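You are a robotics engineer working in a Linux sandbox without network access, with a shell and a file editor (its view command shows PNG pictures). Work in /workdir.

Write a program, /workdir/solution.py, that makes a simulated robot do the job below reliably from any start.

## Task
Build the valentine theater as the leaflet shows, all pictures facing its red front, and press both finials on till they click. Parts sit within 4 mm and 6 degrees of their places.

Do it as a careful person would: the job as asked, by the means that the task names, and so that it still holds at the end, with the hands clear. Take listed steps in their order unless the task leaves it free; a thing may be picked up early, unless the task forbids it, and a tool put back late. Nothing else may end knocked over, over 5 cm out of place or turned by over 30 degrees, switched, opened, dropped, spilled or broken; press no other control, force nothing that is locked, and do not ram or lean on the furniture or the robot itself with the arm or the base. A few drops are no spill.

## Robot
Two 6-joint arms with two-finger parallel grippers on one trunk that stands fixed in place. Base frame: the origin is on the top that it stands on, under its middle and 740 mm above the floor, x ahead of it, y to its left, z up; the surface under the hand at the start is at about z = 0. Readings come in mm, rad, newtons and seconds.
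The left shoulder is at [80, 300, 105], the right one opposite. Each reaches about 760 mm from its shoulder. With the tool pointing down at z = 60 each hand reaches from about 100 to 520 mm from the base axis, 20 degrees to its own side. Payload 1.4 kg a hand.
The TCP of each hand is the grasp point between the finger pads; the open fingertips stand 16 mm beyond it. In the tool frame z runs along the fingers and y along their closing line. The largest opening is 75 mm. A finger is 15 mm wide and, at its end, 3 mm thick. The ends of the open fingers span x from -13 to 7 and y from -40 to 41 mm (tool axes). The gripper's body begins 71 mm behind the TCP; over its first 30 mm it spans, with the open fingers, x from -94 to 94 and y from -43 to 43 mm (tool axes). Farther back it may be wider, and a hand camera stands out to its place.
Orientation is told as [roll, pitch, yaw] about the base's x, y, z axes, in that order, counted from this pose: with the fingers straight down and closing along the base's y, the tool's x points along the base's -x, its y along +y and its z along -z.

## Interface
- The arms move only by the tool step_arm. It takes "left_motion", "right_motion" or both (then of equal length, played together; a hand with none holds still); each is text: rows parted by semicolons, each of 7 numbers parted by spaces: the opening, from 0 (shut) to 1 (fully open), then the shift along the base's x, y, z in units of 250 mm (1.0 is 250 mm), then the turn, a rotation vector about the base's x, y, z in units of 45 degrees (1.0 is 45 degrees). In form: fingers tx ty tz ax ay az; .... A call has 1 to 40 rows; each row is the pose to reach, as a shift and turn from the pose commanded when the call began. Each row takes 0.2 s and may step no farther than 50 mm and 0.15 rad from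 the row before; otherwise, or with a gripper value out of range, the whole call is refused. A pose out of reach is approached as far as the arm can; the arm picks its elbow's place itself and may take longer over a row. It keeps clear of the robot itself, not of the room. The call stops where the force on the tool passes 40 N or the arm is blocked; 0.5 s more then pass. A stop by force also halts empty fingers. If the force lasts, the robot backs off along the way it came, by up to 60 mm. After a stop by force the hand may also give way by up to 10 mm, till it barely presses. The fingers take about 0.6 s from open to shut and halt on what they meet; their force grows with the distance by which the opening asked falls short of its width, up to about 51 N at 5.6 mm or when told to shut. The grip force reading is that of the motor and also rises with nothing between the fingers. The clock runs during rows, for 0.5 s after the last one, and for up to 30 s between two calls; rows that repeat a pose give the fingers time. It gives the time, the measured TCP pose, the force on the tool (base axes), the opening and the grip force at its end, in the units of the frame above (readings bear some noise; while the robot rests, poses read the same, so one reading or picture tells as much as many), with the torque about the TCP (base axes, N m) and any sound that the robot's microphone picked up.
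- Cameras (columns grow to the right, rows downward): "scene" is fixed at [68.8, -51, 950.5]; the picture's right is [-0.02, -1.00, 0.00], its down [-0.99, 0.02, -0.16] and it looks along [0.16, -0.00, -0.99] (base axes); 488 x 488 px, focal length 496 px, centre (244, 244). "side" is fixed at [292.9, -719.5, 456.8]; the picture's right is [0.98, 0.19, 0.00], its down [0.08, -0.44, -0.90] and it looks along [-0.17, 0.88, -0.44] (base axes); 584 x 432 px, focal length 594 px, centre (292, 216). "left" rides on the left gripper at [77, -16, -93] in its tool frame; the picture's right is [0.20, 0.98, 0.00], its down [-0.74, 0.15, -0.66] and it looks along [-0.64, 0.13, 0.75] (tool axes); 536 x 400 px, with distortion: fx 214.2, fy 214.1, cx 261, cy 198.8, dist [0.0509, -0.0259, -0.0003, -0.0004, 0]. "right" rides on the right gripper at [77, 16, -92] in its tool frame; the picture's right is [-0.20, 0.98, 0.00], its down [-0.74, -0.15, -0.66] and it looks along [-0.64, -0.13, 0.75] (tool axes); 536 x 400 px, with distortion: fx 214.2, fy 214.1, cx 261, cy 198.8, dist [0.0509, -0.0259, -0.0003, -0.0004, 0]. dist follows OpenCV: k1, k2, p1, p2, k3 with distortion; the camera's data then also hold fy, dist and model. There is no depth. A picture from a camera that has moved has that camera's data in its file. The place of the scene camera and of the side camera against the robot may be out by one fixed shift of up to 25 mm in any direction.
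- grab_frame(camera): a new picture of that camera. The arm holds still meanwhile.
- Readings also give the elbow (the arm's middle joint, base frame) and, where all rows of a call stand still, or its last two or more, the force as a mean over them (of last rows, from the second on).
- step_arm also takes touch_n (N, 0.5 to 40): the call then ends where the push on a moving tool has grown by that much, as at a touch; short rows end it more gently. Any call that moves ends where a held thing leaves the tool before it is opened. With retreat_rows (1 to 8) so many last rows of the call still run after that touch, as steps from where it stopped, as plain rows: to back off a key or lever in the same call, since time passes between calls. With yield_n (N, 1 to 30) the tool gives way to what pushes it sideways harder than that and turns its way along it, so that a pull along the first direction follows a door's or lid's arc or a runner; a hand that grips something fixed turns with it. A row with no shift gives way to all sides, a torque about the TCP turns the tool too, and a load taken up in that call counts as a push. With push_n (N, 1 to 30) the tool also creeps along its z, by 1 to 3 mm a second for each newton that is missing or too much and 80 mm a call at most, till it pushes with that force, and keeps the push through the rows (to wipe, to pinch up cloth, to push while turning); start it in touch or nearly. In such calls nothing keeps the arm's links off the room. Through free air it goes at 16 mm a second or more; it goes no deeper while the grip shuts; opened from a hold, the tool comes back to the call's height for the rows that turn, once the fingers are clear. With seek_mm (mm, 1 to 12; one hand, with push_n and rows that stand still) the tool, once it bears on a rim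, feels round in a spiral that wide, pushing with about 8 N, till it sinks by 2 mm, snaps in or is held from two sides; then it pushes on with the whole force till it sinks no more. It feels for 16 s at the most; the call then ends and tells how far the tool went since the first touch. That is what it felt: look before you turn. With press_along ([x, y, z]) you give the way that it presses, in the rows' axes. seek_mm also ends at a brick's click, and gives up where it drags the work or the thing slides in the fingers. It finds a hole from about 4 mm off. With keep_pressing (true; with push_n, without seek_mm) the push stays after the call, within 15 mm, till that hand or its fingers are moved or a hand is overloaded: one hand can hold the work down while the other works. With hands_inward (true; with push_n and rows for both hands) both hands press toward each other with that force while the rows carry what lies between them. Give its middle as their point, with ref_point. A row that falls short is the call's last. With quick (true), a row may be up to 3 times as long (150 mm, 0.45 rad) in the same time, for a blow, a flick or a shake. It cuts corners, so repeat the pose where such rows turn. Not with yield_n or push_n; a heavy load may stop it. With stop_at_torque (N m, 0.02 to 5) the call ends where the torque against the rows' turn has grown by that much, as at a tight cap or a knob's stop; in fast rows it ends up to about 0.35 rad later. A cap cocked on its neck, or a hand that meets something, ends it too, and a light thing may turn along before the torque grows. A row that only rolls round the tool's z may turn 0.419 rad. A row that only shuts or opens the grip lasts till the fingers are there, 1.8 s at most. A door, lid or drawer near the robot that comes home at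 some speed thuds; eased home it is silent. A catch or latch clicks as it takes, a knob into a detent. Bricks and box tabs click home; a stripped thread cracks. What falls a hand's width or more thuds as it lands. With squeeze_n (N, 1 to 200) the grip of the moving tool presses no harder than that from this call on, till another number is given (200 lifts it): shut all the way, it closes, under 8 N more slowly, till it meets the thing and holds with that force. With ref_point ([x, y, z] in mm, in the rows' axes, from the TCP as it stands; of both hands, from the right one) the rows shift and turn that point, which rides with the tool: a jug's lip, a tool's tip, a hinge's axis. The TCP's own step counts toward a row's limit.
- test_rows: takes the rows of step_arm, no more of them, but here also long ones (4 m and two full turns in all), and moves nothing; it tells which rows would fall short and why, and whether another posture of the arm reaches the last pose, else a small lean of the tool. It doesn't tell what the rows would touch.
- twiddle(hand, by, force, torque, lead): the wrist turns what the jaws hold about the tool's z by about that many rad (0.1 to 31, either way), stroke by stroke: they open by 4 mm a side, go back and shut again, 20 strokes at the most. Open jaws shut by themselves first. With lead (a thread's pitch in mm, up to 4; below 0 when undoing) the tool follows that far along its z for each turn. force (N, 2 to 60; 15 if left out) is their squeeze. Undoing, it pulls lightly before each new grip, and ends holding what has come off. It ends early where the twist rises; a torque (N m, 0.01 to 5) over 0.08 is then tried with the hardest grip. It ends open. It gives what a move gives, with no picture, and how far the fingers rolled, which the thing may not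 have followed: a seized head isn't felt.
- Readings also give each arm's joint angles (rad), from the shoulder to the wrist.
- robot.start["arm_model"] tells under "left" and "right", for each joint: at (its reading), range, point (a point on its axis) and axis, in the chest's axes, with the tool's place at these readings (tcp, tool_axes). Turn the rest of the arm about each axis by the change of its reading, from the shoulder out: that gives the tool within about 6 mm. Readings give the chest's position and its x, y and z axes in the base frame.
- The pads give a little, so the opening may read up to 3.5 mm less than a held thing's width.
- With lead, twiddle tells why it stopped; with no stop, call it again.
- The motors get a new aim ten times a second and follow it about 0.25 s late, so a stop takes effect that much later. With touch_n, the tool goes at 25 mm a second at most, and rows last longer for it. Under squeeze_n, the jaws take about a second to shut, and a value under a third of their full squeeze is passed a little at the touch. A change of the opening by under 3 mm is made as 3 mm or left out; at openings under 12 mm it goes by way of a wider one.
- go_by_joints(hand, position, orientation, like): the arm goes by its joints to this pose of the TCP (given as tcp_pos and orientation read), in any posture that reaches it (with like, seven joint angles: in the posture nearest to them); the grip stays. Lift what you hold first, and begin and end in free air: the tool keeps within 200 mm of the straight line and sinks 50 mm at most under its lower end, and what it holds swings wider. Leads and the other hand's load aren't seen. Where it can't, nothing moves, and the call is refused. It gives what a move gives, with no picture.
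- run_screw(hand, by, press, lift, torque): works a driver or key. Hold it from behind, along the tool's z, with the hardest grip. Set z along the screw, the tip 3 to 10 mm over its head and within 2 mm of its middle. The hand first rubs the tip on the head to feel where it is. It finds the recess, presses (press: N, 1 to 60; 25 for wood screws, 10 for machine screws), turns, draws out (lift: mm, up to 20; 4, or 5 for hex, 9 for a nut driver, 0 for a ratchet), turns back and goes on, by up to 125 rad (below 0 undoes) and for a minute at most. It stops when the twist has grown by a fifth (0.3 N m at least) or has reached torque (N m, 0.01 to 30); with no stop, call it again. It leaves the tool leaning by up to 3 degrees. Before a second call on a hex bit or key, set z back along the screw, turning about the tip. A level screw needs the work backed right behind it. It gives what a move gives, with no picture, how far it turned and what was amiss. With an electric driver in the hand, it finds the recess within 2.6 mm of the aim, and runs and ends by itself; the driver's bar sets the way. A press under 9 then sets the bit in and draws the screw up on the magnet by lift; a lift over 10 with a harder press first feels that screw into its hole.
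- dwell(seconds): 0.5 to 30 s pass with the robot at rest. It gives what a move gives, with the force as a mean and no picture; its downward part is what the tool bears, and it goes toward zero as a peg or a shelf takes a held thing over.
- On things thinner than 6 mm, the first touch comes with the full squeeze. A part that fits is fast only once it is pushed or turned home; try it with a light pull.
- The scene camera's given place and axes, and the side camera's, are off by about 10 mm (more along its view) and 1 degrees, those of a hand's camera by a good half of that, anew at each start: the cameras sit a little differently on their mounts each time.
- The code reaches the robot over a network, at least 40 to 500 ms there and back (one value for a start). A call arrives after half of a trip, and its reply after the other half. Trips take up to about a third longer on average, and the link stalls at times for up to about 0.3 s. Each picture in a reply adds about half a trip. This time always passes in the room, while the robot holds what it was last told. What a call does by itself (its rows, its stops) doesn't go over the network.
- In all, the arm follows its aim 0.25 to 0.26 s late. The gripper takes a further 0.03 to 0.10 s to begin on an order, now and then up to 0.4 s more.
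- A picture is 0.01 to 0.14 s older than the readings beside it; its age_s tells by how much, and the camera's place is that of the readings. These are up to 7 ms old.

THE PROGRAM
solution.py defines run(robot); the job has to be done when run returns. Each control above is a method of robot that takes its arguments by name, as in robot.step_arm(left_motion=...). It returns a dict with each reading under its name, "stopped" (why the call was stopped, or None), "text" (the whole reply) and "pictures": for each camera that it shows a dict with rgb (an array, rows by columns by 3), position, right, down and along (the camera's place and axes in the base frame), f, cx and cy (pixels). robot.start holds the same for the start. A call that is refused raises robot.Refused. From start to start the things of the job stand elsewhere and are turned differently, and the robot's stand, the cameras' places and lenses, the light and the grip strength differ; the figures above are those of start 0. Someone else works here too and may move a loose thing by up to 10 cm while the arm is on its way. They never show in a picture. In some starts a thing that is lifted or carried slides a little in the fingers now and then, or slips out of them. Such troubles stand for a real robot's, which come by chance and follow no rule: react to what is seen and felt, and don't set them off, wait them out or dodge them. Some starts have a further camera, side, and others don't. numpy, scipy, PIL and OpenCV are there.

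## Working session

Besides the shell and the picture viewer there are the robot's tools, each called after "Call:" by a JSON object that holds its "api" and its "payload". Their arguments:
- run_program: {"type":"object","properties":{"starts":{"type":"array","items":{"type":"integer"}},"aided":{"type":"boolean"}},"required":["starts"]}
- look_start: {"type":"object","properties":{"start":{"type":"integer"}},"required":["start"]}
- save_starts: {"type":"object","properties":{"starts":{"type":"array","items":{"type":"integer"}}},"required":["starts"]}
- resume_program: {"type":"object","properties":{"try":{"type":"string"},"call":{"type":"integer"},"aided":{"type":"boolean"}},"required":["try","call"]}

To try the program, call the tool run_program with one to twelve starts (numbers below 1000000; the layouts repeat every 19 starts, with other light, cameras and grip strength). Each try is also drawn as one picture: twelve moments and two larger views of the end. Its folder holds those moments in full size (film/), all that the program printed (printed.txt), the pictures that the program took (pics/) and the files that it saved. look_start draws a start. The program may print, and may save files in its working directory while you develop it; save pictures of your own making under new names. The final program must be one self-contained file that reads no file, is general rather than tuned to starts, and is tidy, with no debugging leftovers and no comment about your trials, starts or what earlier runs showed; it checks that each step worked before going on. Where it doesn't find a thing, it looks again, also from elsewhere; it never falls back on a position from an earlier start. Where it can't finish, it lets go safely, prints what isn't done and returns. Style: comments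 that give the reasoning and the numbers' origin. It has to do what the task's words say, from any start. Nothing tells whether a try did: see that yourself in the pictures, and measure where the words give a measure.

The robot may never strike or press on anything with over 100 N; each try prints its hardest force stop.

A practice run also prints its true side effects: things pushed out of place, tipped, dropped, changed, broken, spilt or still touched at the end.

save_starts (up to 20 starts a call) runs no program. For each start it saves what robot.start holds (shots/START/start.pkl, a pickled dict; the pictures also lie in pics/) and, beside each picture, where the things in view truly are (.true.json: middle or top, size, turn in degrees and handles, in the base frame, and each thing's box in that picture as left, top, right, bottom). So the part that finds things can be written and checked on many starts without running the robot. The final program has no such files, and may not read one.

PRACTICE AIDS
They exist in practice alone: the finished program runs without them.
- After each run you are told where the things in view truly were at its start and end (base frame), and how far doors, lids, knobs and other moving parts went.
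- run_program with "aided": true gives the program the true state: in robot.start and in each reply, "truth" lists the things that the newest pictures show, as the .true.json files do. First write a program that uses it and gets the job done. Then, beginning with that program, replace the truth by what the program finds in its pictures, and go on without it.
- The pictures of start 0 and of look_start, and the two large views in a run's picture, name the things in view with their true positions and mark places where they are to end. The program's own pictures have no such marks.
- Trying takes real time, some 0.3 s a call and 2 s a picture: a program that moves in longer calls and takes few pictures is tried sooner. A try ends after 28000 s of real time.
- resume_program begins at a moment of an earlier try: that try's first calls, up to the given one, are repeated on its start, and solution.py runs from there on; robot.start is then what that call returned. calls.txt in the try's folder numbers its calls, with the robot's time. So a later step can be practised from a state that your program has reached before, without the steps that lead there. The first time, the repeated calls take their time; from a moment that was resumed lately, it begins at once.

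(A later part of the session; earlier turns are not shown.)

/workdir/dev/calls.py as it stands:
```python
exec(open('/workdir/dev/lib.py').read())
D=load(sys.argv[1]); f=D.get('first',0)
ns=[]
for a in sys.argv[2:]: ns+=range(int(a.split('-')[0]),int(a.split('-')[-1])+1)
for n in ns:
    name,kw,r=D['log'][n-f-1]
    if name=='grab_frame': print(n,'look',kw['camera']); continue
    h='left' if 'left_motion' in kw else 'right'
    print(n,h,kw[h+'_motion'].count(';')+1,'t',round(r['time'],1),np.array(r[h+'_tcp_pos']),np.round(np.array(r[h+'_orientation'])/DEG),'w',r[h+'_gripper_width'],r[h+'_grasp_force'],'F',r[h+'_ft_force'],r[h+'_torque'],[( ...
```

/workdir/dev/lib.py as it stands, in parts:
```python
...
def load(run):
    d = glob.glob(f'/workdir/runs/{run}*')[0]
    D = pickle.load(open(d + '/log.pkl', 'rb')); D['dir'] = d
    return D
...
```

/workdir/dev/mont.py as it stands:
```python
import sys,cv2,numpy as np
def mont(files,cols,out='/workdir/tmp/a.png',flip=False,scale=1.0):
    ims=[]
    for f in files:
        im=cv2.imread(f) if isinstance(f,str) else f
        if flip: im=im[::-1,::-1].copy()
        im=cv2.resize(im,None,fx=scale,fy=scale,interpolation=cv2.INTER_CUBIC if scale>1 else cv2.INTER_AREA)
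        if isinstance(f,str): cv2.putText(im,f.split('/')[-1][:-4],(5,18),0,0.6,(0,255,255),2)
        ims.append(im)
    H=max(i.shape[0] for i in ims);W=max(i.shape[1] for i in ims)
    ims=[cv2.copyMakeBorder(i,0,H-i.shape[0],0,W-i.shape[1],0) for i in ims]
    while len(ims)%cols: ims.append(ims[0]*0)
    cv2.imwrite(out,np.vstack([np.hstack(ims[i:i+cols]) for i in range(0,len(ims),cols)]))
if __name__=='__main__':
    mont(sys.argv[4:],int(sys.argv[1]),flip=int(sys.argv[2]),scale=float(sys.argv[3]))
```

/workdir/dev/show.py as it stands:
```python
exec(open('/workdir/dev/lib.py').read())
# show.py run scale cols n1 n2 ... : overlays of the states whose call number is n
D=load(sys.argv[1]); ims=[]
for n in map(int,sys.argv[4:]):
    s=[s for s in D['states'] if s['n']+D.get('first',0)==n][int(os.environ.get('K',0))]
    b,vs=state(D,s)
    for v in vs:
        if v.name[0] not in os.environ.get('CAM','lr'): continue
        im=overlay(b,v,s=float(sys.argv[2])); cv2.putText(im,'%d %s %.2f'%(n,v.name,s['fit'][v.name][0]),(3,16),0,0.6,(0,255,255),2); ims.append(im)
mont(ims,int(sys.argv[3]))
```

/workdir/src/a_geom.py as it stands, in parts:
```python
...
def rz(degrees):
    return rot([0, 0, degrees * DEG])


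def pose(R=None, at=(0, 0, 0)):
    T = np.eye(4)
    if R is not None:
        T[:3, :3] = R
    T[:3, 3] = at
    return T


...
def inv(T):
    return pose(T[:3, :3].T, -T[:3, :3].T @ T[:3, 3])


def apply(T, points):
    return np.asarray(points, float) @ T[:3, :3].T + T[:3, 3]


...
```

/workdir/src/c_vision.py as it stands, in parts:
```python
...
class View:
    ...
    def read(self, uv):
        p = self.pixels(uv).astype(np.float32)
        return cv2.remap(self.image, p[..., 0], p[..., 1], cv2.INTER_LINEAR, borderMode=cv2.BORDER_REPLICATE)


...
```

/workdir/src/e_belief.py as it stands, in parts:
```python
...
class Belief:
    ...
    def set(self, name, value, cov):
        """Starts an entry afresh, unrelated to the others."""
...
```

```bash
cd /workdir; sed -n 100,133p runs/016_start48/said.txt | cut -c1-300; cat dev/slides.py | head -50; cat dev/lib.py
```

```text
[330] WIDE pink 11 [ 0.1 54. ] [ 0.34 52.  ] [ 5.56  4.29  0.01 -0.01 -0.02 -5.37]
[330] approach pink [ 0.34 52.  ] [ 5.49  4.31  0.02 -0.01 -0.02 -5.42]
[336] WIDE pink 8 [ 0.11 51.  ] [ 0.3 51. ] [ 0.29  1.74  0.    0.01 -0.01  6.79]
[336] approach pink [ 0.3 51. ] [ 0.27  1.53 -0.    0.   -0.01  6.77]
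[345] width 2.2 57.0 [-0.8, 0.7, 1.8] [-0.78 -0.32 -0.16 -0.11 -0.05 -0.18]
[347] lifted 26 [ 0.5 44. ] [ 0.09 -0.22 -0.33 -0.05  0.14 -0.17] 2.2
[347] bring 1.59 0
[349] mark pink over
[357] WIDE stage 49 [ 0.12 20.  ] [ 0.12 22.  ] [-0.67  6.4   0.   -0.   -0.    0.11]
[357] check [  0.43 185.  ] moved [ 0.35  0.14  0.36 -0.16 -0.07 -0.06] since taken [ 0.44 -0.08  0.03]
[357] hover [-0.  0.  0.] off [ 1.07 -7.25 -0.73  0.08 -0.   -0.33]
[366] feel False [(109.0, 0.7, 0.7), (107.5, 0.4, 0.1), (106.6, 0.7, 0.6), (105.0, 0.3, 0.3), (104.3, 0.8, -0.2), (103.1, 0.8, 1.4)] max 1.4 [ -0.26   0.77 103.06   0.4   -0.06  -0.07]
[377] feel True [(82.1, 1.0, 0.6), (72.7, 0.6, 0.8), (63.8, 0.7, -1.0), (54.7, 0.7, 0.5), (45.7, 0.7, 0.7), (36.3, 0.3, 1.6), (28.9, 1.8, 1.2), (25.5, 3.5, 4.7), (24.4, 5.4, 6.9)] max 6.9 [-0.36  2.21 24.4   0.84 -0.32 -0.21]
[380] check [ 0.4 72. ] moved [-0.54  0.11  0.04 -0.02 -0.62  0.08] since taken [-0.1   0.04  0.07]
[380] lowered [ 0.03  2.2  26.29  1.06 -0.06 -0.03]
[382] feel True [(25.8, 3.8, 3.3), (24.6, 5.6, 8.5)] max 8.5 [-0.32  2.36 24.58  1.12 -0.1   0.08]
[385] check [ 0.4 74. ] moved [-0.17  0.03  0.24 -0.03 -0.15 -0.01] since taken [-0.27  0.06  0.31]
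[385] lowered [ 0.12  2.27 26.06  0.63 -0.04  0.05]
[388] feel True [(25.7, 3.7, 4.2), (24.5, 5.5, 7.1), (23.1, 7.1, 10.1)] max 10.1 [-0.17  2.7  23.13  0.93 -0.41 -0.01]
[391] check [ 0.41 68.  ] moved [-0.05  0.04  0.11 -0.04 -0.04 -0.01] since taken [-0.33  0.11  0.42]
[391] lowered [ 0.09  2.45 24.6   0.73 -0.15  0.14]
[404] feel True [(11.3, 1.3, 0.6), (9.4, 2.4, 0.4), (5.4, 1.4, -0.6), (4.5, 2.0, -0.5), (2.2, 1.2, 1.9), (0.8, 1.3, 0.0), (-0.7, 1.3, 0.2), (-1.2, 2.3, 2.6), (-1.8, 3.2, 4.4)] max 5.6 [ 0.03  1.14 -1.82  0.4  -0.1   0.09]
[409] left pink [ 0.37 55.  ] [-0.01  0.26  0.    0.04  0.05 -0.19]
[409] cpu 122
[412] WIDE stage 20 [  0.49 159.  ] [  0.71 159.  ] [-0.03 -2.99 -0.    0.   -0.   -0.39]
[412] mark curtain
[412] PLAN curtain right hd90 t43 at(0, 0, 98) 0 False None 3.11
[414] WIDE curtain 18 [ 0.08 86.  ] [ 0.33 85.  ] [-1.97 -0.3  -0.    0.   -0.02  0.2 ]
[414] approach curtain [ 0.33 85.  ] [-1.98 -0.28  0.01  0.   -0.01  0.22]
[418] approach curtain [ 0.34 97.  ] [-0.   -0.34 -0.   -0.   -0.01 -0.01]
[420] width 2.2 56.7 [-0.1, 0.6, 0.3] [ 0.75  0.01 -0.16 -0.09  0.07  0.2 ]
[422] lifted 26 [  0.57 102.  ] [ 0.56  0.1  -0.54 -0.1   0.44  0.  ] 2.2
[422] bring 1.74 0
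[424] mark curtain over
exec(open('/workdir/dev/lib.py').read())
KEY=dict(wall='wall',roof='roof',cat='cat',heart='heart',finial='finial',blue='blue',yellow='yellow',green='green',pink='pink',curtain='red scen')
MID=dict(wall=70,roof=10.3,cat=37.3,heart=29.2,finial=17.2)
for run in sys.argv[1:]:
    D=load(run); print('==',run)
    t={x['name']:x for x in D['start']['truth']['things']} if isinstance(D['start']['truth'],dict) else {x['name']:x for x in D['start']['truth']}
    B=inv(pose(rz(t['theater board']['yaw']+90),t['theater board']['centre'][:2]+[0]))
    last={}
    for i,s in enumerate(D['states']):
        nxt=D['states'][i+1] if i+1<len(D['states']) else None
        if not s['before']['holder'] or (nxt and nxt['n']==s['n']): continue
        b=Belief(); b.__dict__.update(copy.deepcopy(nxt['before'] if 0 else s['before']))
        first=[x for x in D['states'] if x['n']==s['n']][0]; b.value=dict(first['after'])
        if nxt and nxt['before']['holder']==s['before']['holder']: 
            for p in b.holder: b.value[p]=nxt['before']['value'][p]
        part=list(b.holder)[0]; k=part.split('_')[0]
        tr=D['log'][s['n']-1][2].get('truth') or []
        tr=tr['things'] if isinstance(tr,dict) else tr
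        c=apply(b.pose(part),(0,0,MID.get(k,54)))
        cand=[apply(B,x['centre']) for x in tr if KEY[k] in x['name']]
        if not cand: continue
        p=min(cand,key=lambda p:norm(p-c)); rel=p[2]-b.tool(b.holder[part])[2,3]
        key=(part,); 
        if last.get('part')!=part or s['n']-last['n']>60: last=dict(part=part,rel=rel,n=s['n'])
        if norm(p-c)>2.2 or abs(rel-last['rel'])>2: print(s['n'],part,'err',c-p,'slid since last %.1f'%(rel-last['rel']))
        last.update(rel=rel,n=s['n'])
import sys,pickle,time,json,glob,copy,os
sys.path.insert(0,'/workdir/dev')
for _f in sorted(glob.glob('/workdir/src/[a-z]_*.py')): exec(compile(open(_f).read(),_f,'exec'))
from mont import mont
np.set_printoptions(precision=2, suppress=True, linewidth=170)
def overlay(belief, view, names=None, s=2, crop=None):
    view.T = belief.pose(view.name)
    E = Edges(view, belief.bodies(view.name), names or belief.things(), spacing=5.0)
    im = cv2.resize(np.clip(view.image[:, :, ::-1] * 128, 0, 255).astype(np.uint8), None, fx=s, fy=s, interpolation=cv2.INTER_CUBIC)
    if len(E.uv):
        E.match(3); d, m = E.pick(np.zeros(len(E.uv)), 1.5)
        for i, p in enumerate((view.pixels(E.uv) + 0.5) * s - 0.5):
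            good = m[i] > 0.15 and abs(d[i]) < 1
            cv2.circle(im, tuple(int(v * 16) for v in p), 14, (0, 255, 0) if good else (0, 0, 255), -1, cv2.LINE_AA, 4)
    if crop is not None:
        c = (view.pixels(view.project(np.array(crop[0], float))[0]) * s).astype(int); r = int(crop[1] * s)
        im = cv2.getRectSubPix(im, (2 * r, 2 * r), (float(c[0]), float(c[1])))
    return im[::-1, ::-1].copy() if view.name.split()[0] in SIDE else im
def truth_board(k):
    t = {x['name']: x for x in json.load(open(glob.glob(f'/workdir/shots/{k}/pics/*scene.true.json')[0]))['things']}['theater board']
    return pose(rz(t['yaw'] + 90), t['centre'][:2] + [0])
class Dummy:
    def __init__(s, start): s.start = start
def load(run):
    d = glob.glob(f'/workdir/runs/{run}*')[0]
    D = pickle.load(open(d + '/log.pkl', 'rb')); D['dir'] = d
    return D
def picture(D, n):
    """view for call number n (1-based)"""
    name, kw, r = D['log'][n - 1]; c = kw['camera']; p = dict(r['pictures'][c]); p['rgb'] = cv2.imdecode(p['rgb'], 1)
    return View(c + ' camera', p)
def state(D, s, after=True):
    b = Belief(); b.__dict__.update(copy.deepcopy(s['before'])); b.cov = b.cov.astype(float)
    if after: b.value = dict(s['after'])
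    views = []
    for c in s['cams']:
        n = max(i + 1 for i in range(s['n']) if D['log'][i][0] == 'grab_frame' and D['log'][i][1]['camera'] + ' camera' == c)
        views.append(picture(D, n))
    for v in views: v.T = b.pose(v.name)
    return b, views
def job_at(D, n):
    import zlib, base64
    g = dict(globals()); exec(open('/workdir/dev/harness.py').read().split('FIRST = 0')[1], g)
    g.update(zlib=zlib, base64=base64, CHECKPOINT=base64.b64encode(D['marks'][n][1]))
    return g['restore'](Dummy({}))
```

```bash
cd /workdir; cat > dev/tr.py <<'EOF'
# truth of stage and walls against the belief, at each fit
exec(open('/workdir/dev/lib.py').read())
run=sys.argv[1]; a,b=map(int,sys.argv[2].split('-'))
D=load(run)
def things(tr): return tr['things'] if isinstance(tr,dict) else tr
t={x['name']:x for x in things(D['start']['truth'])}
B=inv(pose(rz(t['theater board']['yaw']+90),t['theater board']['centre'][:2]+[0])); y0=t['theater board']['yaw']
seen=set()
for i,s in enumerate(D['states']):
    if not a<=s['n']<=b or s['n'] in seen: continue
    seen.add(s['n'])
    nxt=next((x for x in D['states'][i:] if x['n']>s['n']),None)
    val=(nxt['before']['value'] if nxt else s['after'])
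    tr=things(D['log'][s['n']-1][2].get('truth') or [])
    out=[]
    for x in tr:
        if any(k in x['name'] for k in sys.argv[3:] or ('stage','wall')):
            out.append('%s %s %.1f %s'%(x['name'][-12:],apply(B,x['centre']).round(1),(x['yaw']-y0+45)%90-45, x.get('tilt','')))
    bel=' '.join('%s %s'%(n,apply(val[n],(0,0,70 if 'wall' in n else 16)).round(1)) for n in ('stage','wall_a','wall_b'))
    print(s['n'],' | '.join(out),'|| ',bel)
EOF
python3 dev/tr.py 016_start48 250-560 | cut -c1-260
```

```text
259 ed side wall [ 10. -63.  82.] 0.0 0 | ed side wall [10. 64. 82.] 0.0 0 | heater stage [-2.  0. 16.] 0.0 0 ||  stage [ 0.5 -0.3 16. ] wall_a [ 11.2 -63.6  82.1] wall_b [10.8 63.3 82.1]
262 ed side wall [ 10. -63.  82.] 0.0 0 | ed side wall [10. 64. 82.] 0.0 0 ||  stage [ 0.1 -0.3 16. ] wall_a [ 10.7 -63.6  82.1] wall_b [10.5 63.4 82.1]
264 ed side wall [ 10. -63.  82.] 0.0 0 | ed side wall [10. 64. 82.] 0.0 0 | heater stage [-2.  0. 16.] 0.0 0 ||  stage [ 0.1 -0.3 16. ] wall_a [ 10.8 -63.6  82.1] wall_b [10.5 63.4 82.1]
267 ed side wall [ 10. -63.  82.] 0.0 0 | ed side wall [10. 64. 82.] 0.0 0 | heater stage [-2.  0. 16.] 0.0 0 ||  stage [ 0.1 -0.4 16. ] wall_a [ 10.8 -63.6  82.1] wall_b [10.5 63.4 82.1]
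272 ed side wall [ 10. -63.  82.] 0.0 0 | ed side wall [10. 64. 82.] 0.0 0 | heater stage [-2.  0. 16.] 0.0 0 ||  stage [ 0.1 -0.4 16. ] wall_a [ 10.8 -63.6  82.1] wall_b [10.6 63.4 82.1]
282 ed side wall [ 10. -63.  82.] 0.0 0 | ed side wall [10. 65. 82.] 0.0 1 | heater stage [-2.  0. 16.] 0.0 0 ||  stage [ 0.  -0.1 16. ] wall_a [ 10.6 -63.4  82.1] wall_b [10.5 63.9 82.1]
303 ed side wall [ 10. -67.  82.] 0.0 3 | ed side wall [10. 67. 82.] 0.0 3 | heater stage [-2.  0. 16.] 0.0 0 ||  stage [ 0.2 -2.8 16. ] wall_a [ 10.7 -67.   82.1] wall_b [11.1 61.3 82.2]
309 ed side wall [ 10. -67.  82.] 0.0 3 | ed side wall [10. 67. 82.] 0.0 3 | heater stage [-2.  0. 16.] 0.0 0 ||  stage [ 0.3 -3.7 16. ] wall_a [ 10.6 -68.2  82.2] wall_b [11.4 60.6 82.2]
315 ed side wall [ 10. -67.  83.] 0.0 3 | ed side wall [10. 68. 82.] 0.0 4 | heater stage [-2.  0. 17.] 0.0 0 ||  stage [ 0.2 -4.1 16. ] wall_a [ 10.1 -68.8  82.2] wall_b [11.6 60.2 82.2]
325 ed side wall [ 10. -68.  83.] 0.0 4 | ed side wall [10. 67. 82.] 0.0 3 | heater stage [-2.  0. 16.] 0.0 0 ||  stage [ 0.2 -4.7 16. ] wall_a [ 10.2 -70.   82.2] wall_b [11.6 59.9 82.2]
328 ed side wall [ 10. -68.  83.] 0.0 4 | ed side wall [10. 67. 82.] 0.0 3 ||  stage [ 0.  -3.8 16. ] wall_a [ 10.1 -69.7  82.2] wall_b [11.4 60.6 82.2]
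330 ed side wall [ 10. -68.  83.] 0.0 4 | ed side wall [10. 67. 82.] 0.0 3 | heater stage [-2.  0. 16.] 0.0 0 ||  stage [ 0.1 -3.4 16.1] wall_a [ 10.1 -69.5  82.2] wall_b [11.4 61.  82.2]
336 ed side wall [ 10. -67.  83.] 0.0 4 | ed side wall [10. 67. 82.] 0.0 3 | heater stage [-2.  0. 16.] 0.0 0 ||  stage [ 0.1 -3.1 16.1] wall_a [ 10.1 -69.4  82.2] wall_b [11.4 61.3 82.2]
347 ed side wall [ 10. -67.  82.] 0.0 4 | ed side wall [10. 67. 82.] 0.0 3 | heater stage [-2.  0. 16.] 0.0 0 ||  stage [ 0.1 -2.8 16.1] wall_a [ 10.1 -69.3  82.2] wall_b [11.4 61.5 82.2]
357 ed side wall [ 10. -67.  82.] 0.0 4 | ed side wall [10. 67. 82.] 0.0 3 | heater stage [-2.  0. 16.] 0.0 0 ||  stage [-0.8  3.8 16.1] wall_a [  9.6 -62.7  82.2] wall_b [10.1 68.7 82.1]
380 ed side wall [ 10. -67.  83.] 0.0 4 | ed side wall [10. 67. 82.] 0.0 3 | heater stage [-2.  0. 16.] 0.0 0 ||  stage [-0.7  3.8 16.1] wall_a [  9.6 -62.9  82.2] wall_b [10.2 68.9 82.1]
385 ed side wall [ 10. -67.  83.] 0.0 4 | ed side wall [10. 68. 82.] 0.0 3 | heater stage [-2.  1. 16.] 0.0 0 ||  stage [-0.6  3.9 16.1] wall_a [  9.7 -62.9  82.2] wall_b [10.4 69.1 82.1]
391 ed side wall [ 10. -67.  83.] 0.0 4 | ed side wall [10. 68. 82.] 0.0 3 | heater stage [-2.  1. 16.] 0.0 0 ||  stage [-0.6  3.9 16.1] wall_a [  9.7 -63.   82.2] wall_b [10.5 69.2 82.1]
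409 ed side wall [ 10. -67.  83.] 0.0 4 | ed side wall [11. 68. 82.] 0.0 3 | heater stage [-2.  1. 16.] 0.0 0 ||  stage [-0.4  3.6 16.1] wall_a [  9.9 -63.5  82.2] wall_b [10.5 69.1 82.2]
412 ed side wall [ 10. -67.  83.] 0.0 4 | ed side wall [11. 68. 82.] 0.0 3 ||  stage [ 0.  -0.3 16.1] wall_a [ 10.2 -67.9  82.2] wall_b [10.9 65.3 82.2]
414 ed side wall [ 10. -67.  83.] 0.0 4 | ed side wall [11. 68. 82.] 0.0 3 | heater stage [-2.  1. 16.] 0.0 0 ||  stage [ 0.  -0.2 16.1] wall_a [ 10.2 -67.9  82.2] wall_b [10.9 65.4 82.2]
418 ed side wall [ 10. -67.  83.] 0.0 4 | ed side wall [11. 68. 82.] 0.0 3 | heater stage [-2.  1. 16.] 0.0 0 ||  stage [ 0.  -0.2 16.1] wall_a [ 10.2 -67.9  82.2] wall_b [10.9 65.4 82.2]
422 ed side wall [ 10. -67.  83.] 0.0 4 | ed side wall [11. 68. 82.] 0.0 3 | heater stage [-2.  1. 16.] 0.0 0 ||  stage [ 0.  -0.1 16.1] wall_a [ 10.2 -67.8  82.2] wall_b [11.  65.4 82.2]
432 ed side wall [ 10. -67.  83.] 0.0 4 | ed side wall [11. 68. 82.] 0.0 3 | heater stage [-2.  1. 16.] 0.0 0 ||  stage [-0.2  0.2 16.1] wall_a [ 10.  -67.6  82.2] wall_b [10.7 66.3 82.2]
451 ed side wall [ 10. -68.  83.] 0.0 5 | ed side wall [11. 69. 82.] 0.0 4 | heater stage [-2.  1. 16.] 0.0 0 ||  stage [-0.2 -3.3 16.1] wall_a [ 10.1 -71.4  82.2] wall_b [10.4 63.  82.2]
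456 ed side wall [ 10. -69.  83.] 0.0 6 | ed side wall [10. 69. 82.] 0.0 4 | heater stage [-2.  1. 16.] 0.0 0 ||  stage [-0.1 -4.1 16.1] wall_a [ 10.3 -72.5  82.3] wall_b [10.4 62.4 82.3]
461 ed side wall [ 10. -70.  84.] 0.0 7 | ed side wall [10. 69. 82.] 0.0 4 | heater stage [-2.  1. 16.] 0.0 0 ||  stage [-0.1 -4.8 16.1] wall_a [ 10.4 -73.4  82.3] wall_b [10.1 62.  82.3]
467 ed side wall [ 10. -70.  86.] 0.0 7 | ed side wall [10. 71. 82.] 0.0 6 | heater stage [-2.  1. 17.] 0.0 1 ||  stage [ 0.4 -5.  16.1] wall_a [ 11.4 -73.7  82.3] wall_b [10.3 61.8 82.3]
469 ed side wall [ 10. -72.  85.] 1.0 7 | ed side wall [ 8. 68. 83.] 1.0 4 | heater stage [-3. -1. 16.] 1.0 0 ||  stage [ 0.  -4.5 16.1] wall_a [ 11.2 -73.2  82.3] wall_b [ 9.5 62.4 82.3]
479 ed side wall [ 10. -72.  85.] 1.0 7 | ed side wall [ 8. 68. 83.] 1.0 4 | heater stage [-3. -1. 16.] 1.0 0 ||  stage [-0.1  3.1 16.1] wall_a [ 11.8 -65.5  82.3] wall_b [ 8.5 70.1 82.3]
506 ed side wall [ 10. -72.  86.] 1.0 7 | ed side wall [ 8. 68. 83.] 1.0 4 | heater stage [-3.  0. 16.] 1.0 0 ||  stage [-0.2  2.9 16.1] wall_a [ 12.3 -65.6  82.3] wall_b [ 8.1 70.1 82.3]
512 ed side wall [ 10. -73.  87.] 1.0 8 | ed side wall [ 8. 68. 83.] 1.0 4 | heater stage [-3.  0. 16.] 1.0 0 ||  stage [ 0.   2.4 16.1] wall_a [ 12.9 -66.   82.3] wall_b [ 8.3 69.6 82.3]
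518 ed side wall [ 10. -73.  87.] 1.0 9 | ed side wall [ 9. 67. 83.] 1.0 4 | heater stage [-3.  0. 16.] 1.0 0 ||  stage [ 0.1  1.9 16.1] wall_a [ 13.3 -66.4  82.3] wall_b [ 8.3 69.2 82.3]
528 ed side wall [ 10. -73.  88.] 1.0 9 | ed side wall [ 9. 68. 83.] 1.0 4 | heater stage [-3.  0. 16.] 1.0 0 ||  stage [ 0.3  1.8 16.1] wall_a [ 13.6 -66.4  82.3] wall_b [ 8.4 69.3 82.3]
531 ed side wall [ 10. -73.  88.] 1.0 9 | ed side wall [ 9. 68. 83.] 1.0 4 ||  stage [-0.3  1.6 16.1] wall_a [ 12.7 -66.4  82.3] wall_b [ 8.6 69.3 82.3]
533 ed side wall [ 10. -73.  88.] 1.0 9 | ed side wall [ 9. 68. 83.] 1.0 4 | heater stage [-3.  0. 16.] 1.0 0 ||  stage [-0.4  1.6 16.1] wall_a [ 12.6 -66.3  82.3] wall_b [ 8.6 69.3 82.3]
536 ed side wall [ 10. -73.  88.] 1.0 9 | ed side wall [ 9. 68. 83.] 1.0 4 | heater stage [-3.  0. 16.] 1.0 0 ||  stage [-0.4  1.6 16.1] wall_a [ 12.6 -66.3  82.3] wall_b [ 8.6 69.2 82.3]
540 ed side wall [ 10. -72.  88.] 1.0 8 | ed side wall [ 8. 68. 83.] 1.0 4 | heater stage [-3.  0. 16.] 1.0 0 ||  stage [-0.4  1.6 16.1] wall_a [ 12.5 -66.3  82.3] wall_b [ 8.5 69.2 82.3]
550 ed side wall [ 10. -72.  88.] 1.0 8 | ed side wall [ 8. 68. 83.] 1.0 4 | heater stage [-3.  0. 16.] 1.0 0 ||  stage [-0.9  1.1 16. ] wall_a [ 12.1 -66.6  82.3] wall_b [ 8.2 69.  82.3]
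```

```bash
cd /workdir; sed -n 66,100p runs/016_start48/said.txt | cut -c1-330; python3 dev/tr.py 016_start48 200-335 scen | cut -c1-330; python3 dev/calls.py 016_start48 272-325 | cut -c1-220
```

```text
[215] bring 1.48 0
[217] mark yellow over
[225] check [  0.37 204.  ] moved [-0.34 -0.06  0.36 -0.13  0.09 -0.19] since taken [-0.05 -0.36  0.22]
[225] hover [0. 0. 0.] off [ 0.84  0.38  1.55 -0.25 -0.21  0.27]
[234] feel False [(107.3, -1.0, 1.4), (106.5, -0.6, 1.1), (104.6, -1.3, -0.6), (103.4, -1.3, 0.6), (102.2, -1.3, 0.2), (102.0, -0.3, 0.3)] max 1.4 [ -0.01   0.91 102.01   0.28  -0.04  -0.27]
[254] feel True [(14.6, -1.4, 0.0), (12.8, -0.2, 0.5), (9.4, -0.6, -0.2), (6.6, -0.4, -1.0), (3.3, -0.7, 0.1), (1.8, -0.7, -0.1), (0.9, -0.1, 0.5), (-0.3, 0.2, 1.4), (-0.5, 1.5, 4.0)] max 4.0 [ 0.11  0.31 -0.45  0.29 -0.11 -0.46]
[259] left yellow [ 0.47 44.  ] [-0.4  -0.18  0.25  0.03 -0.05 -0.02]
[259] cpu 78
[262] mark green
[262] PLAN green right hd90 t46 at(0, 0, 98) 0 False None 2.91
[264] WIDE green 11 [ 0.14 81.  ] [ 0.31 81.  ] [-0.22 -3.06 -0.01  0.01 -0.03  1.04]
[264] approach green [ 0.31 81.  ] [-0.37 -3.05  0.01 -0.01 -0.02  1.16]
[267] approach green [ 0.31 91.  ] [ 0.09 -0.04  0.01 -0.01 -0.01 -0.02]
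[270] width 2.2 56.7 [0.6, 0.3, -0.1] [-0.25  0.64 -0.33  0.19  0.14  0.11]
[272] lifted 26 [  0.43 101.  ] [-0.4   0.06  0.65  0.32 -0.33  0.3 ] 2.2
[272] bring 1.47 0
[274] mark green over
[282] check [  0.43 184.  ] moved [ 0.06  0.13  0.02 -0.09  0.05 -0.01] since taken [-0.35  0.19  0.68]
[282] hover [0. 0. 0.] off [ 0.78 -0.72 -0.64 -0.08  0.16  0.11]
[291] feel False [(108.1, -0.2, 1.3), (106.7, -0.4, -0.5), (105.3, -0.6, 1.0), (104.6, -0.1, -2.0), (103.6, 0.1, 0.6), (102.0, -0.3, -1.8)] max 1.3 [  0.46   0.27 102.    -0.04  -0.26   0.12]
[300] feel True [(98.5, 0.5, 0.7), (89.0, 0.0, 0.3), (79.8, -0.2, -0.6), (71.2, 0.2, 1.0), (62.0, 0.0, -0.2), (53.5, 0.5, -0.3), (44.4, 0.4, 1.6), (37.4, 2.4, 3.9), (31.1, 5.1, 8.1)] max 8.1 [-0.26  0.82 31.06  0.31 -0.41 -0.  ]
[303] check [ 0.63 40.  ] moved [ 0.11 -0.01 -0.05  0.    0.07  0.1 ] since taken [-0.23  0.18  0.63]
[303] lowered [ 0.12  3.65 31.33 -0.45 -0.29  0.28]
[306] feel True [(30.2, 2.9, 4.0), (28.2, 6.2, 7.9), (26.0, 7.0, 8.1)] max 8.1 [-0.72  4.85 26.03  1.32 -0.62  0.27]
[309] check [ 0.59 38.  ] moved [ 0.11 -0.02  0.11 -0.03  0.21  0.02] since taken [-0.12  0.16  0.74]
[309] lowered [-0.04  4.38 27.41  0.75 -0.38  0.17]
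[312] feel True [(26.3, 4.3, 4.9), (25.4, 6.4, 7.7), (24.2, 8.2, 8.8)] max 8.8 [-1.32  5.45 24.24  1.61 -0.19  0.35]
[315] check [ 0.6 34. ] moved [ 0.25 -0.01  0.09 -0.01  0.26  0.02] since taken [0.13 0.14 0.83]
[315] lowered [-0.15  4.45 25.12  1.28 -0.1   0.34]
[320] feel True [(24.5, 2.5, -0.2), (24.1, 5.1, 6.8), (22.7, 6.7, 8.2), (21.5, 8.5, 9.9), (19.6, 9.6, 11.8)] max 11.8 [-1.12  5.24 19.63  1.81 -0.6   0.19]
[325] left green [ 0.3 53. ] [-0.28  0.68 -0.01 -0.01 -0.1  -0.  ]
[325] cpu 98
[328] mark pink
[328] PLAN pink right hd90 t43 at(0, 0, 98) 0 False None 3.08
[330] WIDE pink 11 [ 0.1 54. ] [ 0.34 52.  ] [ 5.56  4.29  0.01 -0.01 -0.02 -5.37]
202 scenery card [  47. -195.   60.] 0.0 5 | scenery card [ -28. -195.   60.] 0.0 4 | scenery card [ 123. -195.   60.] 0.0 5 | scenery card [   9. -195.   60.] 0.0 5 | scenery card [54.  0. 80.] 0.0 0 ||  stage [ 0.1 -0.5 16.1] wall_a [ 10.7 -63.8  82.1] wall_b [10.5 63.3 82.1]
204 scenery card [  47. -195.   60.] 0.0 5 | scenery card [ -28. -195.   60.] 0.0 4 | scenery card [ 123. -195.   60.] 0.0 5 | scenery card [   9. -195.   60.] 0.0 5 | scenery card [54.  0. 80.] 0.0 0 ||  stage [ 0.1 -0.5 16.1] wall_a [ 10.6 -63.8  82.1] wall_b [10.5 63.3 82.1]
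208 scenery card [  47. -195.   60.] 0.0 5 | scenery card [ -28. -195.   60.] 0.0 4 | scenery card [ 123. -195.   60.] 0.0 5 | scenery card [   9. -195.   60.] 0.0 5 | scenery card [54.  0. 80.] 0.0 0 ||  stage [ 0.1 -0.5 16.1] wall_a [ 10.6 -63.8  82.1] wall_b [10.4 63.2 82.1]
215 scenery card [  47. -195.   60.] 0.0 5 | scenery card [ -28. -195.   60.] 0.0 4 | scenery card [ 123. -195.   60.] 0.0 5 | scenery card [  10. -195.   98.] 0.0 3 | scenery card [54.  0. 80.] 0.0 0 ||  stage [ 0.  -0.5 16.1] wall_a [ 10.6 -63.8  82.1] wall_b [10.4 63.2 82.1]
225 scenery card [  47. -195.   60.] 0.0 5 | scenery card [ -28. -195.   60.] 0.0 4 | scenery card [ 123. -195.   60.] 0.0 5 | scenery card [ 33.   1. 198.] 0.0 0 | scenery card [54.  0. 80.] 0.0 0 ||  stage [ 0.2 -0.6 16. ] wall_a [ 10.9 -63.9  82.1] wall_b [10.4 63.2 82.1]
259 scenery card [  47. -195.   60.] 0.0 5 | scenery card [ -29. -195.   60.] 0.0 5 | scenery card [ 123. -195.   60.] 0.0 5 | scenery card [32.  1. 80.] 0.0 0 | scenery card [54.  0. 80.] 0.0 0 ||  stage [ 0.5 -0.3 16. ] wall_a [ 11.2 -63.6  82.1] wall_b [10.8 63.3 82.1]
262 scenery card [  47. -195.   60.] 0.0 5 | scenery card [ -29. -195.   60.] 0.0 5 | scenery card [ 123. -195.   60.] 0.0 5 | scenery card [32.  1. 80.] 0.0 0 | scenery card [54.  0. 80.] 0.0 0 ||  stage [ 0.1 -0.3 16. ] wall_a [ 10.7 -63.6  82.1] wall_b [10.5 63.4 82.1]
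264 scenery card [  47. -195.   60.] 0.0 5 | scenery card [ -29. -195.   60.] 0.0 5 | scenery card [ 123. -195.   60.] 0.0 5 | scenery card [32.  1. 80.] 0.0 0 | scenery card [54.  0. 80.] 0.0 0 ||  stage [ 0.1 -0.3 16. ] wall_a [ 10.8 -63.6  82.1] wall_b [10.5 63.4 82.1]
267 scenery card [  47. -195.   60.] 0.0 5 | scenery card [ -29. -195.   60.] 0.0 5 | scenery card [ 123. -195.   60.] 0.0 5 | scenery card [32.  1. 80.] 0.0 0 | scenery card [54.  0. 80.] 0.0 0 ||  stage [ 0.1 -0.4 16. ] wall_a [ 10.8 -63.6  82.1] wall_b [10.5 63.4 82.1]
272 scenery card [  47. -195.   60.] 0.0 5 | scenery card [ -29. -195.   60.] 0.0 5 | scenery card [ 124. -195.   98.] 1.0 3 | scenery card [32.  1. 80.] 0.0 0 | scenery card [54.  0. 80.] 0.0 0 ||  stage [ 0.1 -0.4 16. ] wall_a [ 10.8 -63.6  82.1] wall_b [10.6 63.4 82.1]
282 scenery card [  47. -195.   60.] 0.0 5 | scenery card [ -29. -195.   60.] 0.0 5 | scenery card [ 11.   3. 196.] 0.0 0 | scenery card [32.  1. 80.] 0.0 0 | scenery card [54.  0. 80.] 0.0 0 ||  stage [ 0.  -0.1 16. ] wall_a [ 10.6 -63.4  82.1] wall_b [10.5 63.9 82.1]
303 scenery card [  47. -195.   60.] 0.0 5 | scenery card [ -29. -195.   60.] 0.0 5 | scenery card [ 11.   3. 112.] 0.0 0 | scenery card [32.  1. 80.] 0.0 0 | scenery card [54.  0. 80.] 0.0 0 ||  stage [ 0.2 -2.8 16. ] wall_a [ 10.7 -67.   82.1] wall_b [11.1 61.3 82.2]
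309 scenery card [  47. -195.   60.] 0.0 5 | scenery card [ -29. -195.   60.] 0.0 5 | scenery card [ 10.   2. 108.] 0.0 1 | scenery card [32.  1. 80.] 0.0 0 | scenery card [54.  0. 80.] 0.0 0 ||  stage [ 0.3 -3.7 16. ] wall_a [ 10.6 -68.2  82.2] wall_b [11.4 60.6 82.2]
315 scenery card [  47. -195.   60.] 0.0 5 | scenery card [ -29. -195.   60.] 0.0 5 | scenery card [ 10.   2. 107.] 0.0 2 | scenery card [32.  1. 81.] 0.0 0 | scenery card [54.  0. 81.] 0.0 0 ||  stage [ 0.2 -4.1 16. ] wall_a [ 10.1 -68.8  82.2] wall_b [11.6 60.2 82.2]
325 scenery card [  47. -195.   60.] 0.0 5 | scenery card [ -29. -195.   60.] 0.0 5 | scenery card [ 10.   1. 103.] 0.0 2 | scenery card [32.  1. 80.] 0.0 0 | scenery card [54.  0. 80.] 0.0 0 ||  stage [ 0.2 -4.7 16. ] wall_a [ 10.2 -70.   82.2] wall_b [11.6 59.9 82.2]
328 scenery card [  47. -195.   60.] 0.0 5 | scenery card [ -29. -195.   60.] 0.0 5 | scenery card [ 10.   1. 103.] 0.0 2 | scenery card [32.  1. 80.] 0.0 0 | scenery card [54.  0. 80.] 0.0 0 ||  stage [ 0.  -3.8 16. ] wall_a [ 10.1 -69.7  82.2] wall_b [11.4 60.6 82.2]
330 scenery card [  47. -195.   60.] 0.0 5 | scenery card [ -29. -195.   60.] 0.0 5 | scenery card [ 10.   1. 103.] 0.0 2 | scenery card [32.  1. 80.] 0.0 0 | scenery card [54.  0. 80.] 0.0 0 ||  stage [ 0.1 -3.4 16.1] wall_a [ 10.1 -69.5  82.2] wall_b [11.4 61.  82.2]
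272 look right
273 right 23 t 492.1 [360.3  34.6 265. ] [ -1. -46.  92.] w 2.2 57.0 F [-0.2, -0.3, -1.2] [0.03, -0.02, 0.04] [] 
274 left 23 t 498.6 [444.6 122.2 244.6] [ -6. -40. -60.] w 33.5 0.1 F [1.0, -0.2, 1.0] [0.02, 0.0, -0.01] [] 
275 right 1 t 499.5 [359.4  35.9 261.3] [ -1. -46.  92.] w 2.2 56.7 F [0.2, 0.2, 2.3] [-0.01, -0.03, -0.01] [] 
276 right 1 t 500.4 [359.2  35.6 257.9] [ -1. -46.  92.] w 2.2 57.2 F [1.2, 0.2, 1.4] [-0.02, 0.02, -0.03] [] 
277 right 1 t 501.2 [360.2  35.5 256. ] [ -1. -46.  92.] w 2.2 57.0 F [0.6, 0.7, 0.4] [-0.01, 0.01, 0.0] [] 
278 right 1 t 502.1 [359.   35.4 252.9] [ -1. -46.  92.] w 2.2 57.5 F [2.0, 1.2, 1.2] [0.01, 0.0, 0.04] [] 
279 right 1 t 502.9 [359.1  35.7 248.8] [ -1. -46.  92.] w 2.2 56.7 F [0.7, 0.1, 0.5] [-0.02, 0.0, 0.02] [] 
280 right 1 t 503.8 [359.4  35.9 245.8] [ -1. -46.  92.] w 2.2 57.7 F [1.1, 1.8, 0.3] [-0.04, 0.02, 0.04] [] 
281 look left
282 look right
283 right 1 t 507.3 [358.8  36.2 243.9] [ -1. -46.  92.] w 2.2 57.4 F [1.1, 0.4, 1.3] [0.0, 0.02, -0.01] [] 
284 right 1 t 508.2 [358.3  36.9 241.8] [ -1. -46.  92.] w 2.2 57.5 F [1.1, 1.3, 0.0] [0.02, -0.03, 0.01] [] 
285 right 1 t 509.0 [357.8  36.3 239.8] [ -1. -46.  92.] w 2.2 57.1 F [0.9, 0.6, 0.8] [0.0, 0.0, 0.0] [] 
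286 right 1 t 509.9 [358.2  37.1 238.2] [ -1. -46.  92.] w 2.2 57.1 F [0.9, 1.9, 1.3] [0.01, 0.03, -0.01] [] 
287 right 1 t 510.8 [357.9  36.7 236.8] [ -1. -46.  92.] w 2.2 57.3 F [0.5, 0.1, -0.5] [0.01, -0.01, 0.0] [] 
288 right 1 t 511.6 [358.2  37.2 235.4] [ -1. -46.  93.] w 2.2 57.3 F [1.3, 2.0, 1.0] [-0.01, 0.03, 0.01] [] 
289 right 1 t 512.5 [358.8  36.5 234.7] [ -1. -46.  93.] w 2.2 56.9 F [-1.5, -1.5, -2.0] [0.02, -0.02, 0.02] [] 
290 right 1 t 513.4 [359.1  36.4 233.7] [ -1. -46.  93.] w 2.2 56.7 F [0.6, -0.7, 0.6] [-0.01, 0.02, -0.02] [] 
291 right 1 t 514.3 [358.8  36.7 232.1] [ -1. -46.  93.] w 2.2 57.2 F [-0.2, -0.8, -1.8] [-0.01, 0.04, -0.02] [] 
292 right 2 t 515.3 [358.8  36.7 228.6] [ -1. -46.  93.] w 2.2 57.2 F [2.2, 1.0, 0.7] [-0.03, 0.01, -0.02] [] 
293 right 3 t 516.6 [358.9  36.8 219.1] [ -1. -46.  93.] w 2.2 57.0 F [1.2, 1.0, 0.3] [0.01, 0.02, -0.03] [] 
294 right 3 t 517.9 [358.6  37.  209.9] [ -1. -46.  92.] w 2.2 57.1 F [-2.1, -0.1, -0.6] [-0.02, -0.04, -0.01] [] 
295 right 3 t 519.1 [358.4  37.5 201.3] [ -1. -46.  93.] w 2.2 57.4 F [1.3, 1.8, 1.0] [-0.01, 0.02, 0.01] [] 
296 right 3 t 520.4 [358.1  37.  192.1] [ -1. -46.  93.] w 2.2 56.8 F [1.2, 0.4, -0.2] [0.0, 0.01, 0.03] [] 
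297 right 3 t 521.6 [358.3  36.8 183.6] [ -1. -46.  92.] w 2.2 56.7 F [0.5, 0.9, -0.3] [-0.05, 0.01, -0.04] [] 
298 right 3 t 522.9 [358.2  37.3 174.5] [ -1. -46.  93.] w 2.2 56.7 F [0.3, 0.1, 1.6] [-0.05, -0.04, 0.04] [] 
299 right 3 t 524.2 [357.7  37.5 167.5] [ -2. -46.  93.] w 2.2 57.0 F [-0.2, -1.4, 3.9] [-0.12, 0.03, 0.03] [] 
300 right 3 t 525.4 [357.7  37.5 161.1] [ -2. -46.  93.] w 2.2 57.3 F [0.2, -2.0, 8.1] [-0.15, 0.06, 0.03] [] 
301 right 1 t 526.3 [358.   37.4 161.8] [ -1. -46.  92.] w 2.2 57.5 F [-1.3, -1.2, -2.7] [0.08, 0.03, 0.05] [] 
302 look left
303 look right
304 right 2 t 531.4 [357.6  35.9 160.6] [ -2. -47.  93.] w 2.2 57.6 F [1.5, 0.7, 4.0] [-0.13, 0.05, 0.04] [] 
305 right 2 t 532.5 [357.3  35.6 158.5] [ -2. -47.  93.] w 2.2 57.2 F [0.3, -2.6, 7.9] [-0.15, 0.05, 0.1] [] 
306 right 1 t 533.3 [357.3  35.4 156.2] [ -2. -48.  93.] w 2.2 56.7 F [-0.7, -3.0, 8.1] [-0.23, 0.07, 0.02] [] 
307 right 2 t 534.4 [358.7  34.6 157.6] [ -2. -48.  92.] w 2.2 56.6 F [-1.2, -1.2, -1.7] [0.13, 0.01, 0.02] [] 
308 look left
309 look right
310 right 2 t 538.3 [358.3  34.6 156.4] [ -1. -48.  92.] w 2.2 56.7 F [0.0, -0.8, 4.9] [-0.08, 0.03, -0.01] [] 
311 right 1 t 539.1 [357.9  34.4 155.5] [ -1. -48.  92.] w 2.2 57.3 F [0.7, -2.6, 7.7] [-0.2, 0.07, 0.04] [] 
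312 right 1 t 540.0 [357.8  34.3 154.3] [ -1. -48.  92.] w 2.2 56.7 F [-0.8, -3.9, 8.8] [-0.2, 0.11, 0.05] [] 
313 right 2 t 541.1 [358.6  34.3 156.6] [ -2. -48.  92.] w 2.2 56.6 F [-0.9, -0.2, -2.9] [0.37, 0.0, 0.0] [] 
314 look left
315 look right
316 right 1 t 545.7 [357.4  34.4 155.9] [ -2. -48.  93.] w 2.2 57.5 F [-1.0, -1.3, -0.2] [0.01, 0.01, 0.03] [] 
317 right 1 t 546.5 [356.9  34.4 155.5] [ -2. -48.  93.] w 2.2 56.8 F [1.4, -1.2, 6.8] [-0.25, 0.15, 0.1] [] 
318 right 1 t 547.4 [356.8  34.4 154. ] [ -2. -48.  93.] w 2.2 57.1 F [-0.3, -2.7, 8.2] [-0.13, 0.08, 0.04] [] 
319 right 1 t 548.2 [356.6  34.4 152.8] [ -2. -48.  93.] w 2.2 56.6 F [-0.5, -4.2, 9.9] [-0.21, 0.1, 0.03] [] 
320 right 1 t 549.1 [356.6  34.3 150.8] [ -2. -48.  93.] w 2.2 56.3 F [-0.7, -4.5, 11.8] [-0.27, 0.12, 0.07] [] 
321 right 2 t 550.2 [357.8  35.2 153.8] [ -2. -48.  92.] w 2.2 56.5 F [1.1, 0.7, -1.3] [0.38, 0.01, 0.02] [] 
322 right 3 t 551.7 [358.3  33.6 152.9] [ -2. -47.  92.] w 15.1 0.1 F [0.2, -1.0, 0.3] [0.0, 0.0, 0.01] [] 
323 right 9 t 554.2 [358.8  18.9 190.1] [ -2. -47.  92.] w 15.1 0.0 F [-1.0, 0.4, -0.9] [-0.01, -0.03, -0.01] [] 
324 look left
325 look right
```

```bash
cd /workdir; python3 dev/show.py 016_start48 2 2 282; python3 dev/slides.py 016_start48 | head -30
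```

```text
== 016_start48
272 green err [ 0.23 -3.04 -0.76] slid since last 0.0
282 green err [-0.25 -3.13  0.08] slid since last -1.0
309 green err [ 0.58 -2.31 -0.4 ] slid since last -0.1
315 green err [ 0.57 -2.9  -0.95] slid since last 0.4
479 curtain err [ 1.44 -1.78 -1.32] slid since last 0.4
724 roof err [-0.33  0.66 -0.98] slid since last 2.1
734 roof err [ 0.11  2.4  -2.43] slid since last 1.8
```

View /workdir/tmp/a.png

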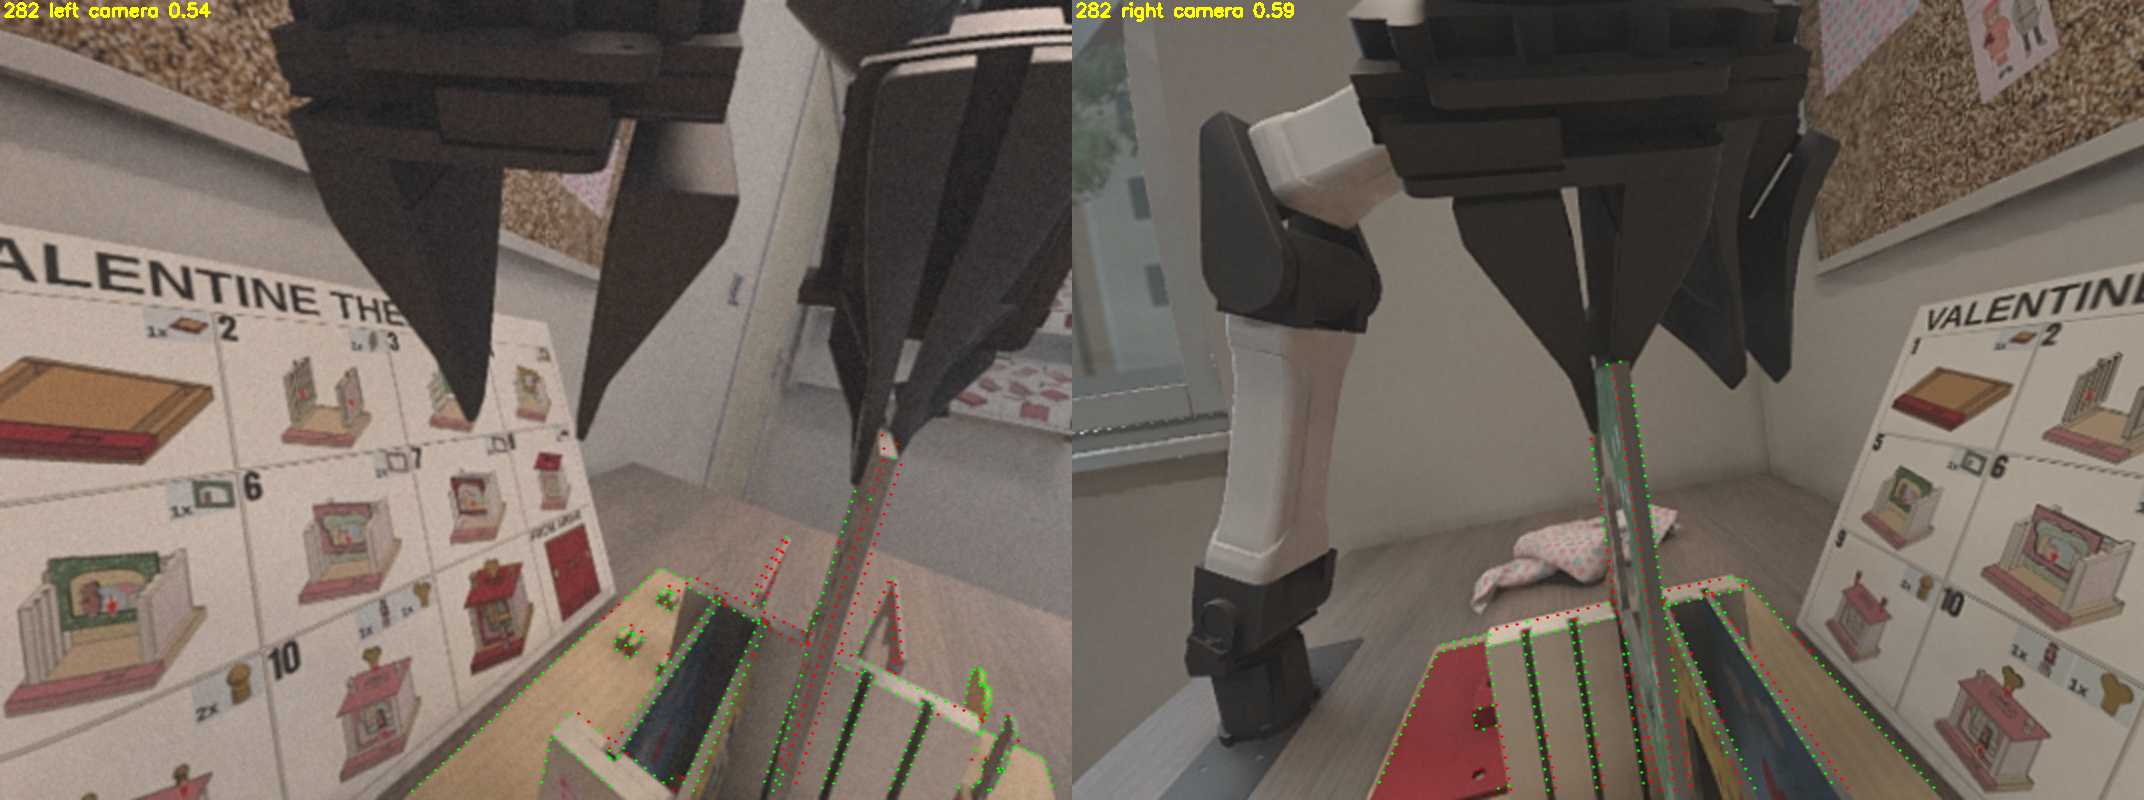

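```bash
cd /workdir; cat src/h_survey.py; python3 dev/show.py 016_start48 2 2 264 267 330 336
```

```text
# ---------------------------------------------------------------- finding the kit

def packed():
    """Where the kit's board holds each thing, with the doubt of that.  The holders leave the cards room to
    lean, and the walls room to shift; the roof and the finials are loose, and are searched for."""
    upright = spread((1.5, 1.5, 0.2), (0.3, 1.0, 0.5))
    kit = dict(board=(np.eye(4), spread(0, 0)), room=(np.eye(4), spread(0, 0)), leaflet=(LEAFLET, spread(0, 0)),
               stage=(np.eye(4), spread((1, 1, 0.1), (0.03, 0.03, 0.3))),
               wall_a=(shift(72, 150, BOARD_TOP), spread((1.5, 0.8, 0.2), (0.5, 0.2, 0.5))),
               wall_b=(shift(72, 230, BOARD_TOP), spread((1.5, 0.8, 0.2), (0.5, 0.2, 0.5))),
               cat=(shift(-100, -187.1, BOARD_TOP), upright), heart=(shift(-100, -262, BOARD_TOP), upright))
    for colour, x in RACK.items():
        kit[colour] = pose(ry(-1.5), (x, -195, BOARD_TOP)), spread((0.6, 1.5, 0.2), (0.2, 2.0, 0.3))
    return kit


def find_board(belief, start):
    """Lays the kit's model over the scene camera's first picture.  The stage's red front (33 x 164) tells
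    roughly where it is; of several red patches the one is taken at which the rest of the kit fits, too."""
    view = View('scene camera', start['pictures']['scene'])
    told, best = view.T, None
    for front in red_plates(view, STAGE_TOP, (33, 164), (40, 620), (-480, 480), 4):
        view.T = told
        for name, (T, cov) in packed().items():
            belief.set(name, T, cov)
        board = front @ shift(69, 0, 0)
        # Tilting this camera about the board changes its picture little, shifting it much.
        T = inv(board) @ told
        belief.set('scene camera', T, carry(T[:3, 3]) @ spread((5, 5, 20), (1.2, 1.2, 2.5)) @ carry(T[:3, 3]).T)
        fit = belief.see([view], names=['board', 'stage', 'wall_a', 'wall_b', *CARDS])['scene camera']
        if best is None or fit[0] > best[0]:
            best = fit[0], dict(belief.value), belief.cov.copy()
        if fit[0] > 0.45:
            break
    if best is None or best[0] < 0.25:
        raise Trouble('the theater kit is not in sight')
    _, belief.value, belief.cov = best
    # The camera's told tilt is off by about a degree, which is worse than knowing that the table is level.
    T = belief.value['scene camera']
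    R = rz(heading(T @ inv(told)))
    origin = pose(R, (*(T[:3, 3] - R @ told[:3, 3])[:2], 0))
    foot, head = apply(origin, (-50, 0, 0)), T[:3, 3]
    up = (head - foot) / norm(head - foot)
    belief.mast = pose(rot(np.cross((0, 0, 1), up)), foot), ((-50, 50), (-50, 50), (0, norm(head - foot)))
    # The figures below are the means and spreads of the arms' errors, as fitted to many camera poses.
    for hand in SIDE:
        belief.set(hand + ' base', origin @ FIRST_JOINT[hand] @ pose(rot((0, -0.02, 0)), (0, 0, -1.6)),
                   spread((16, 16, 2), (0.25, 0.3, 1.3)))
        belief.set(hand + ' joints', (0, 0.008, -0.004, 0, 0, 0.014), np.diag(np.array([0.001, 0.007, 0.007, 0.033, 0.02, 0.016]) ** 2))
        belief.set(hand + ' slack', np.zeros(6), SLACK)
        tool = pose(Rotation.from_euler('xyz', start[hand + '_orientation']).as_matrix() @ DOWN, start[hand + '_tcp_pos'])
        mount = inv(tool) @ View(hand, start['pictures'][hand]).T
        belief.set(hand + ' camera', shift(-3, 0, 4) @ mount, spread(7, 0.9))
```

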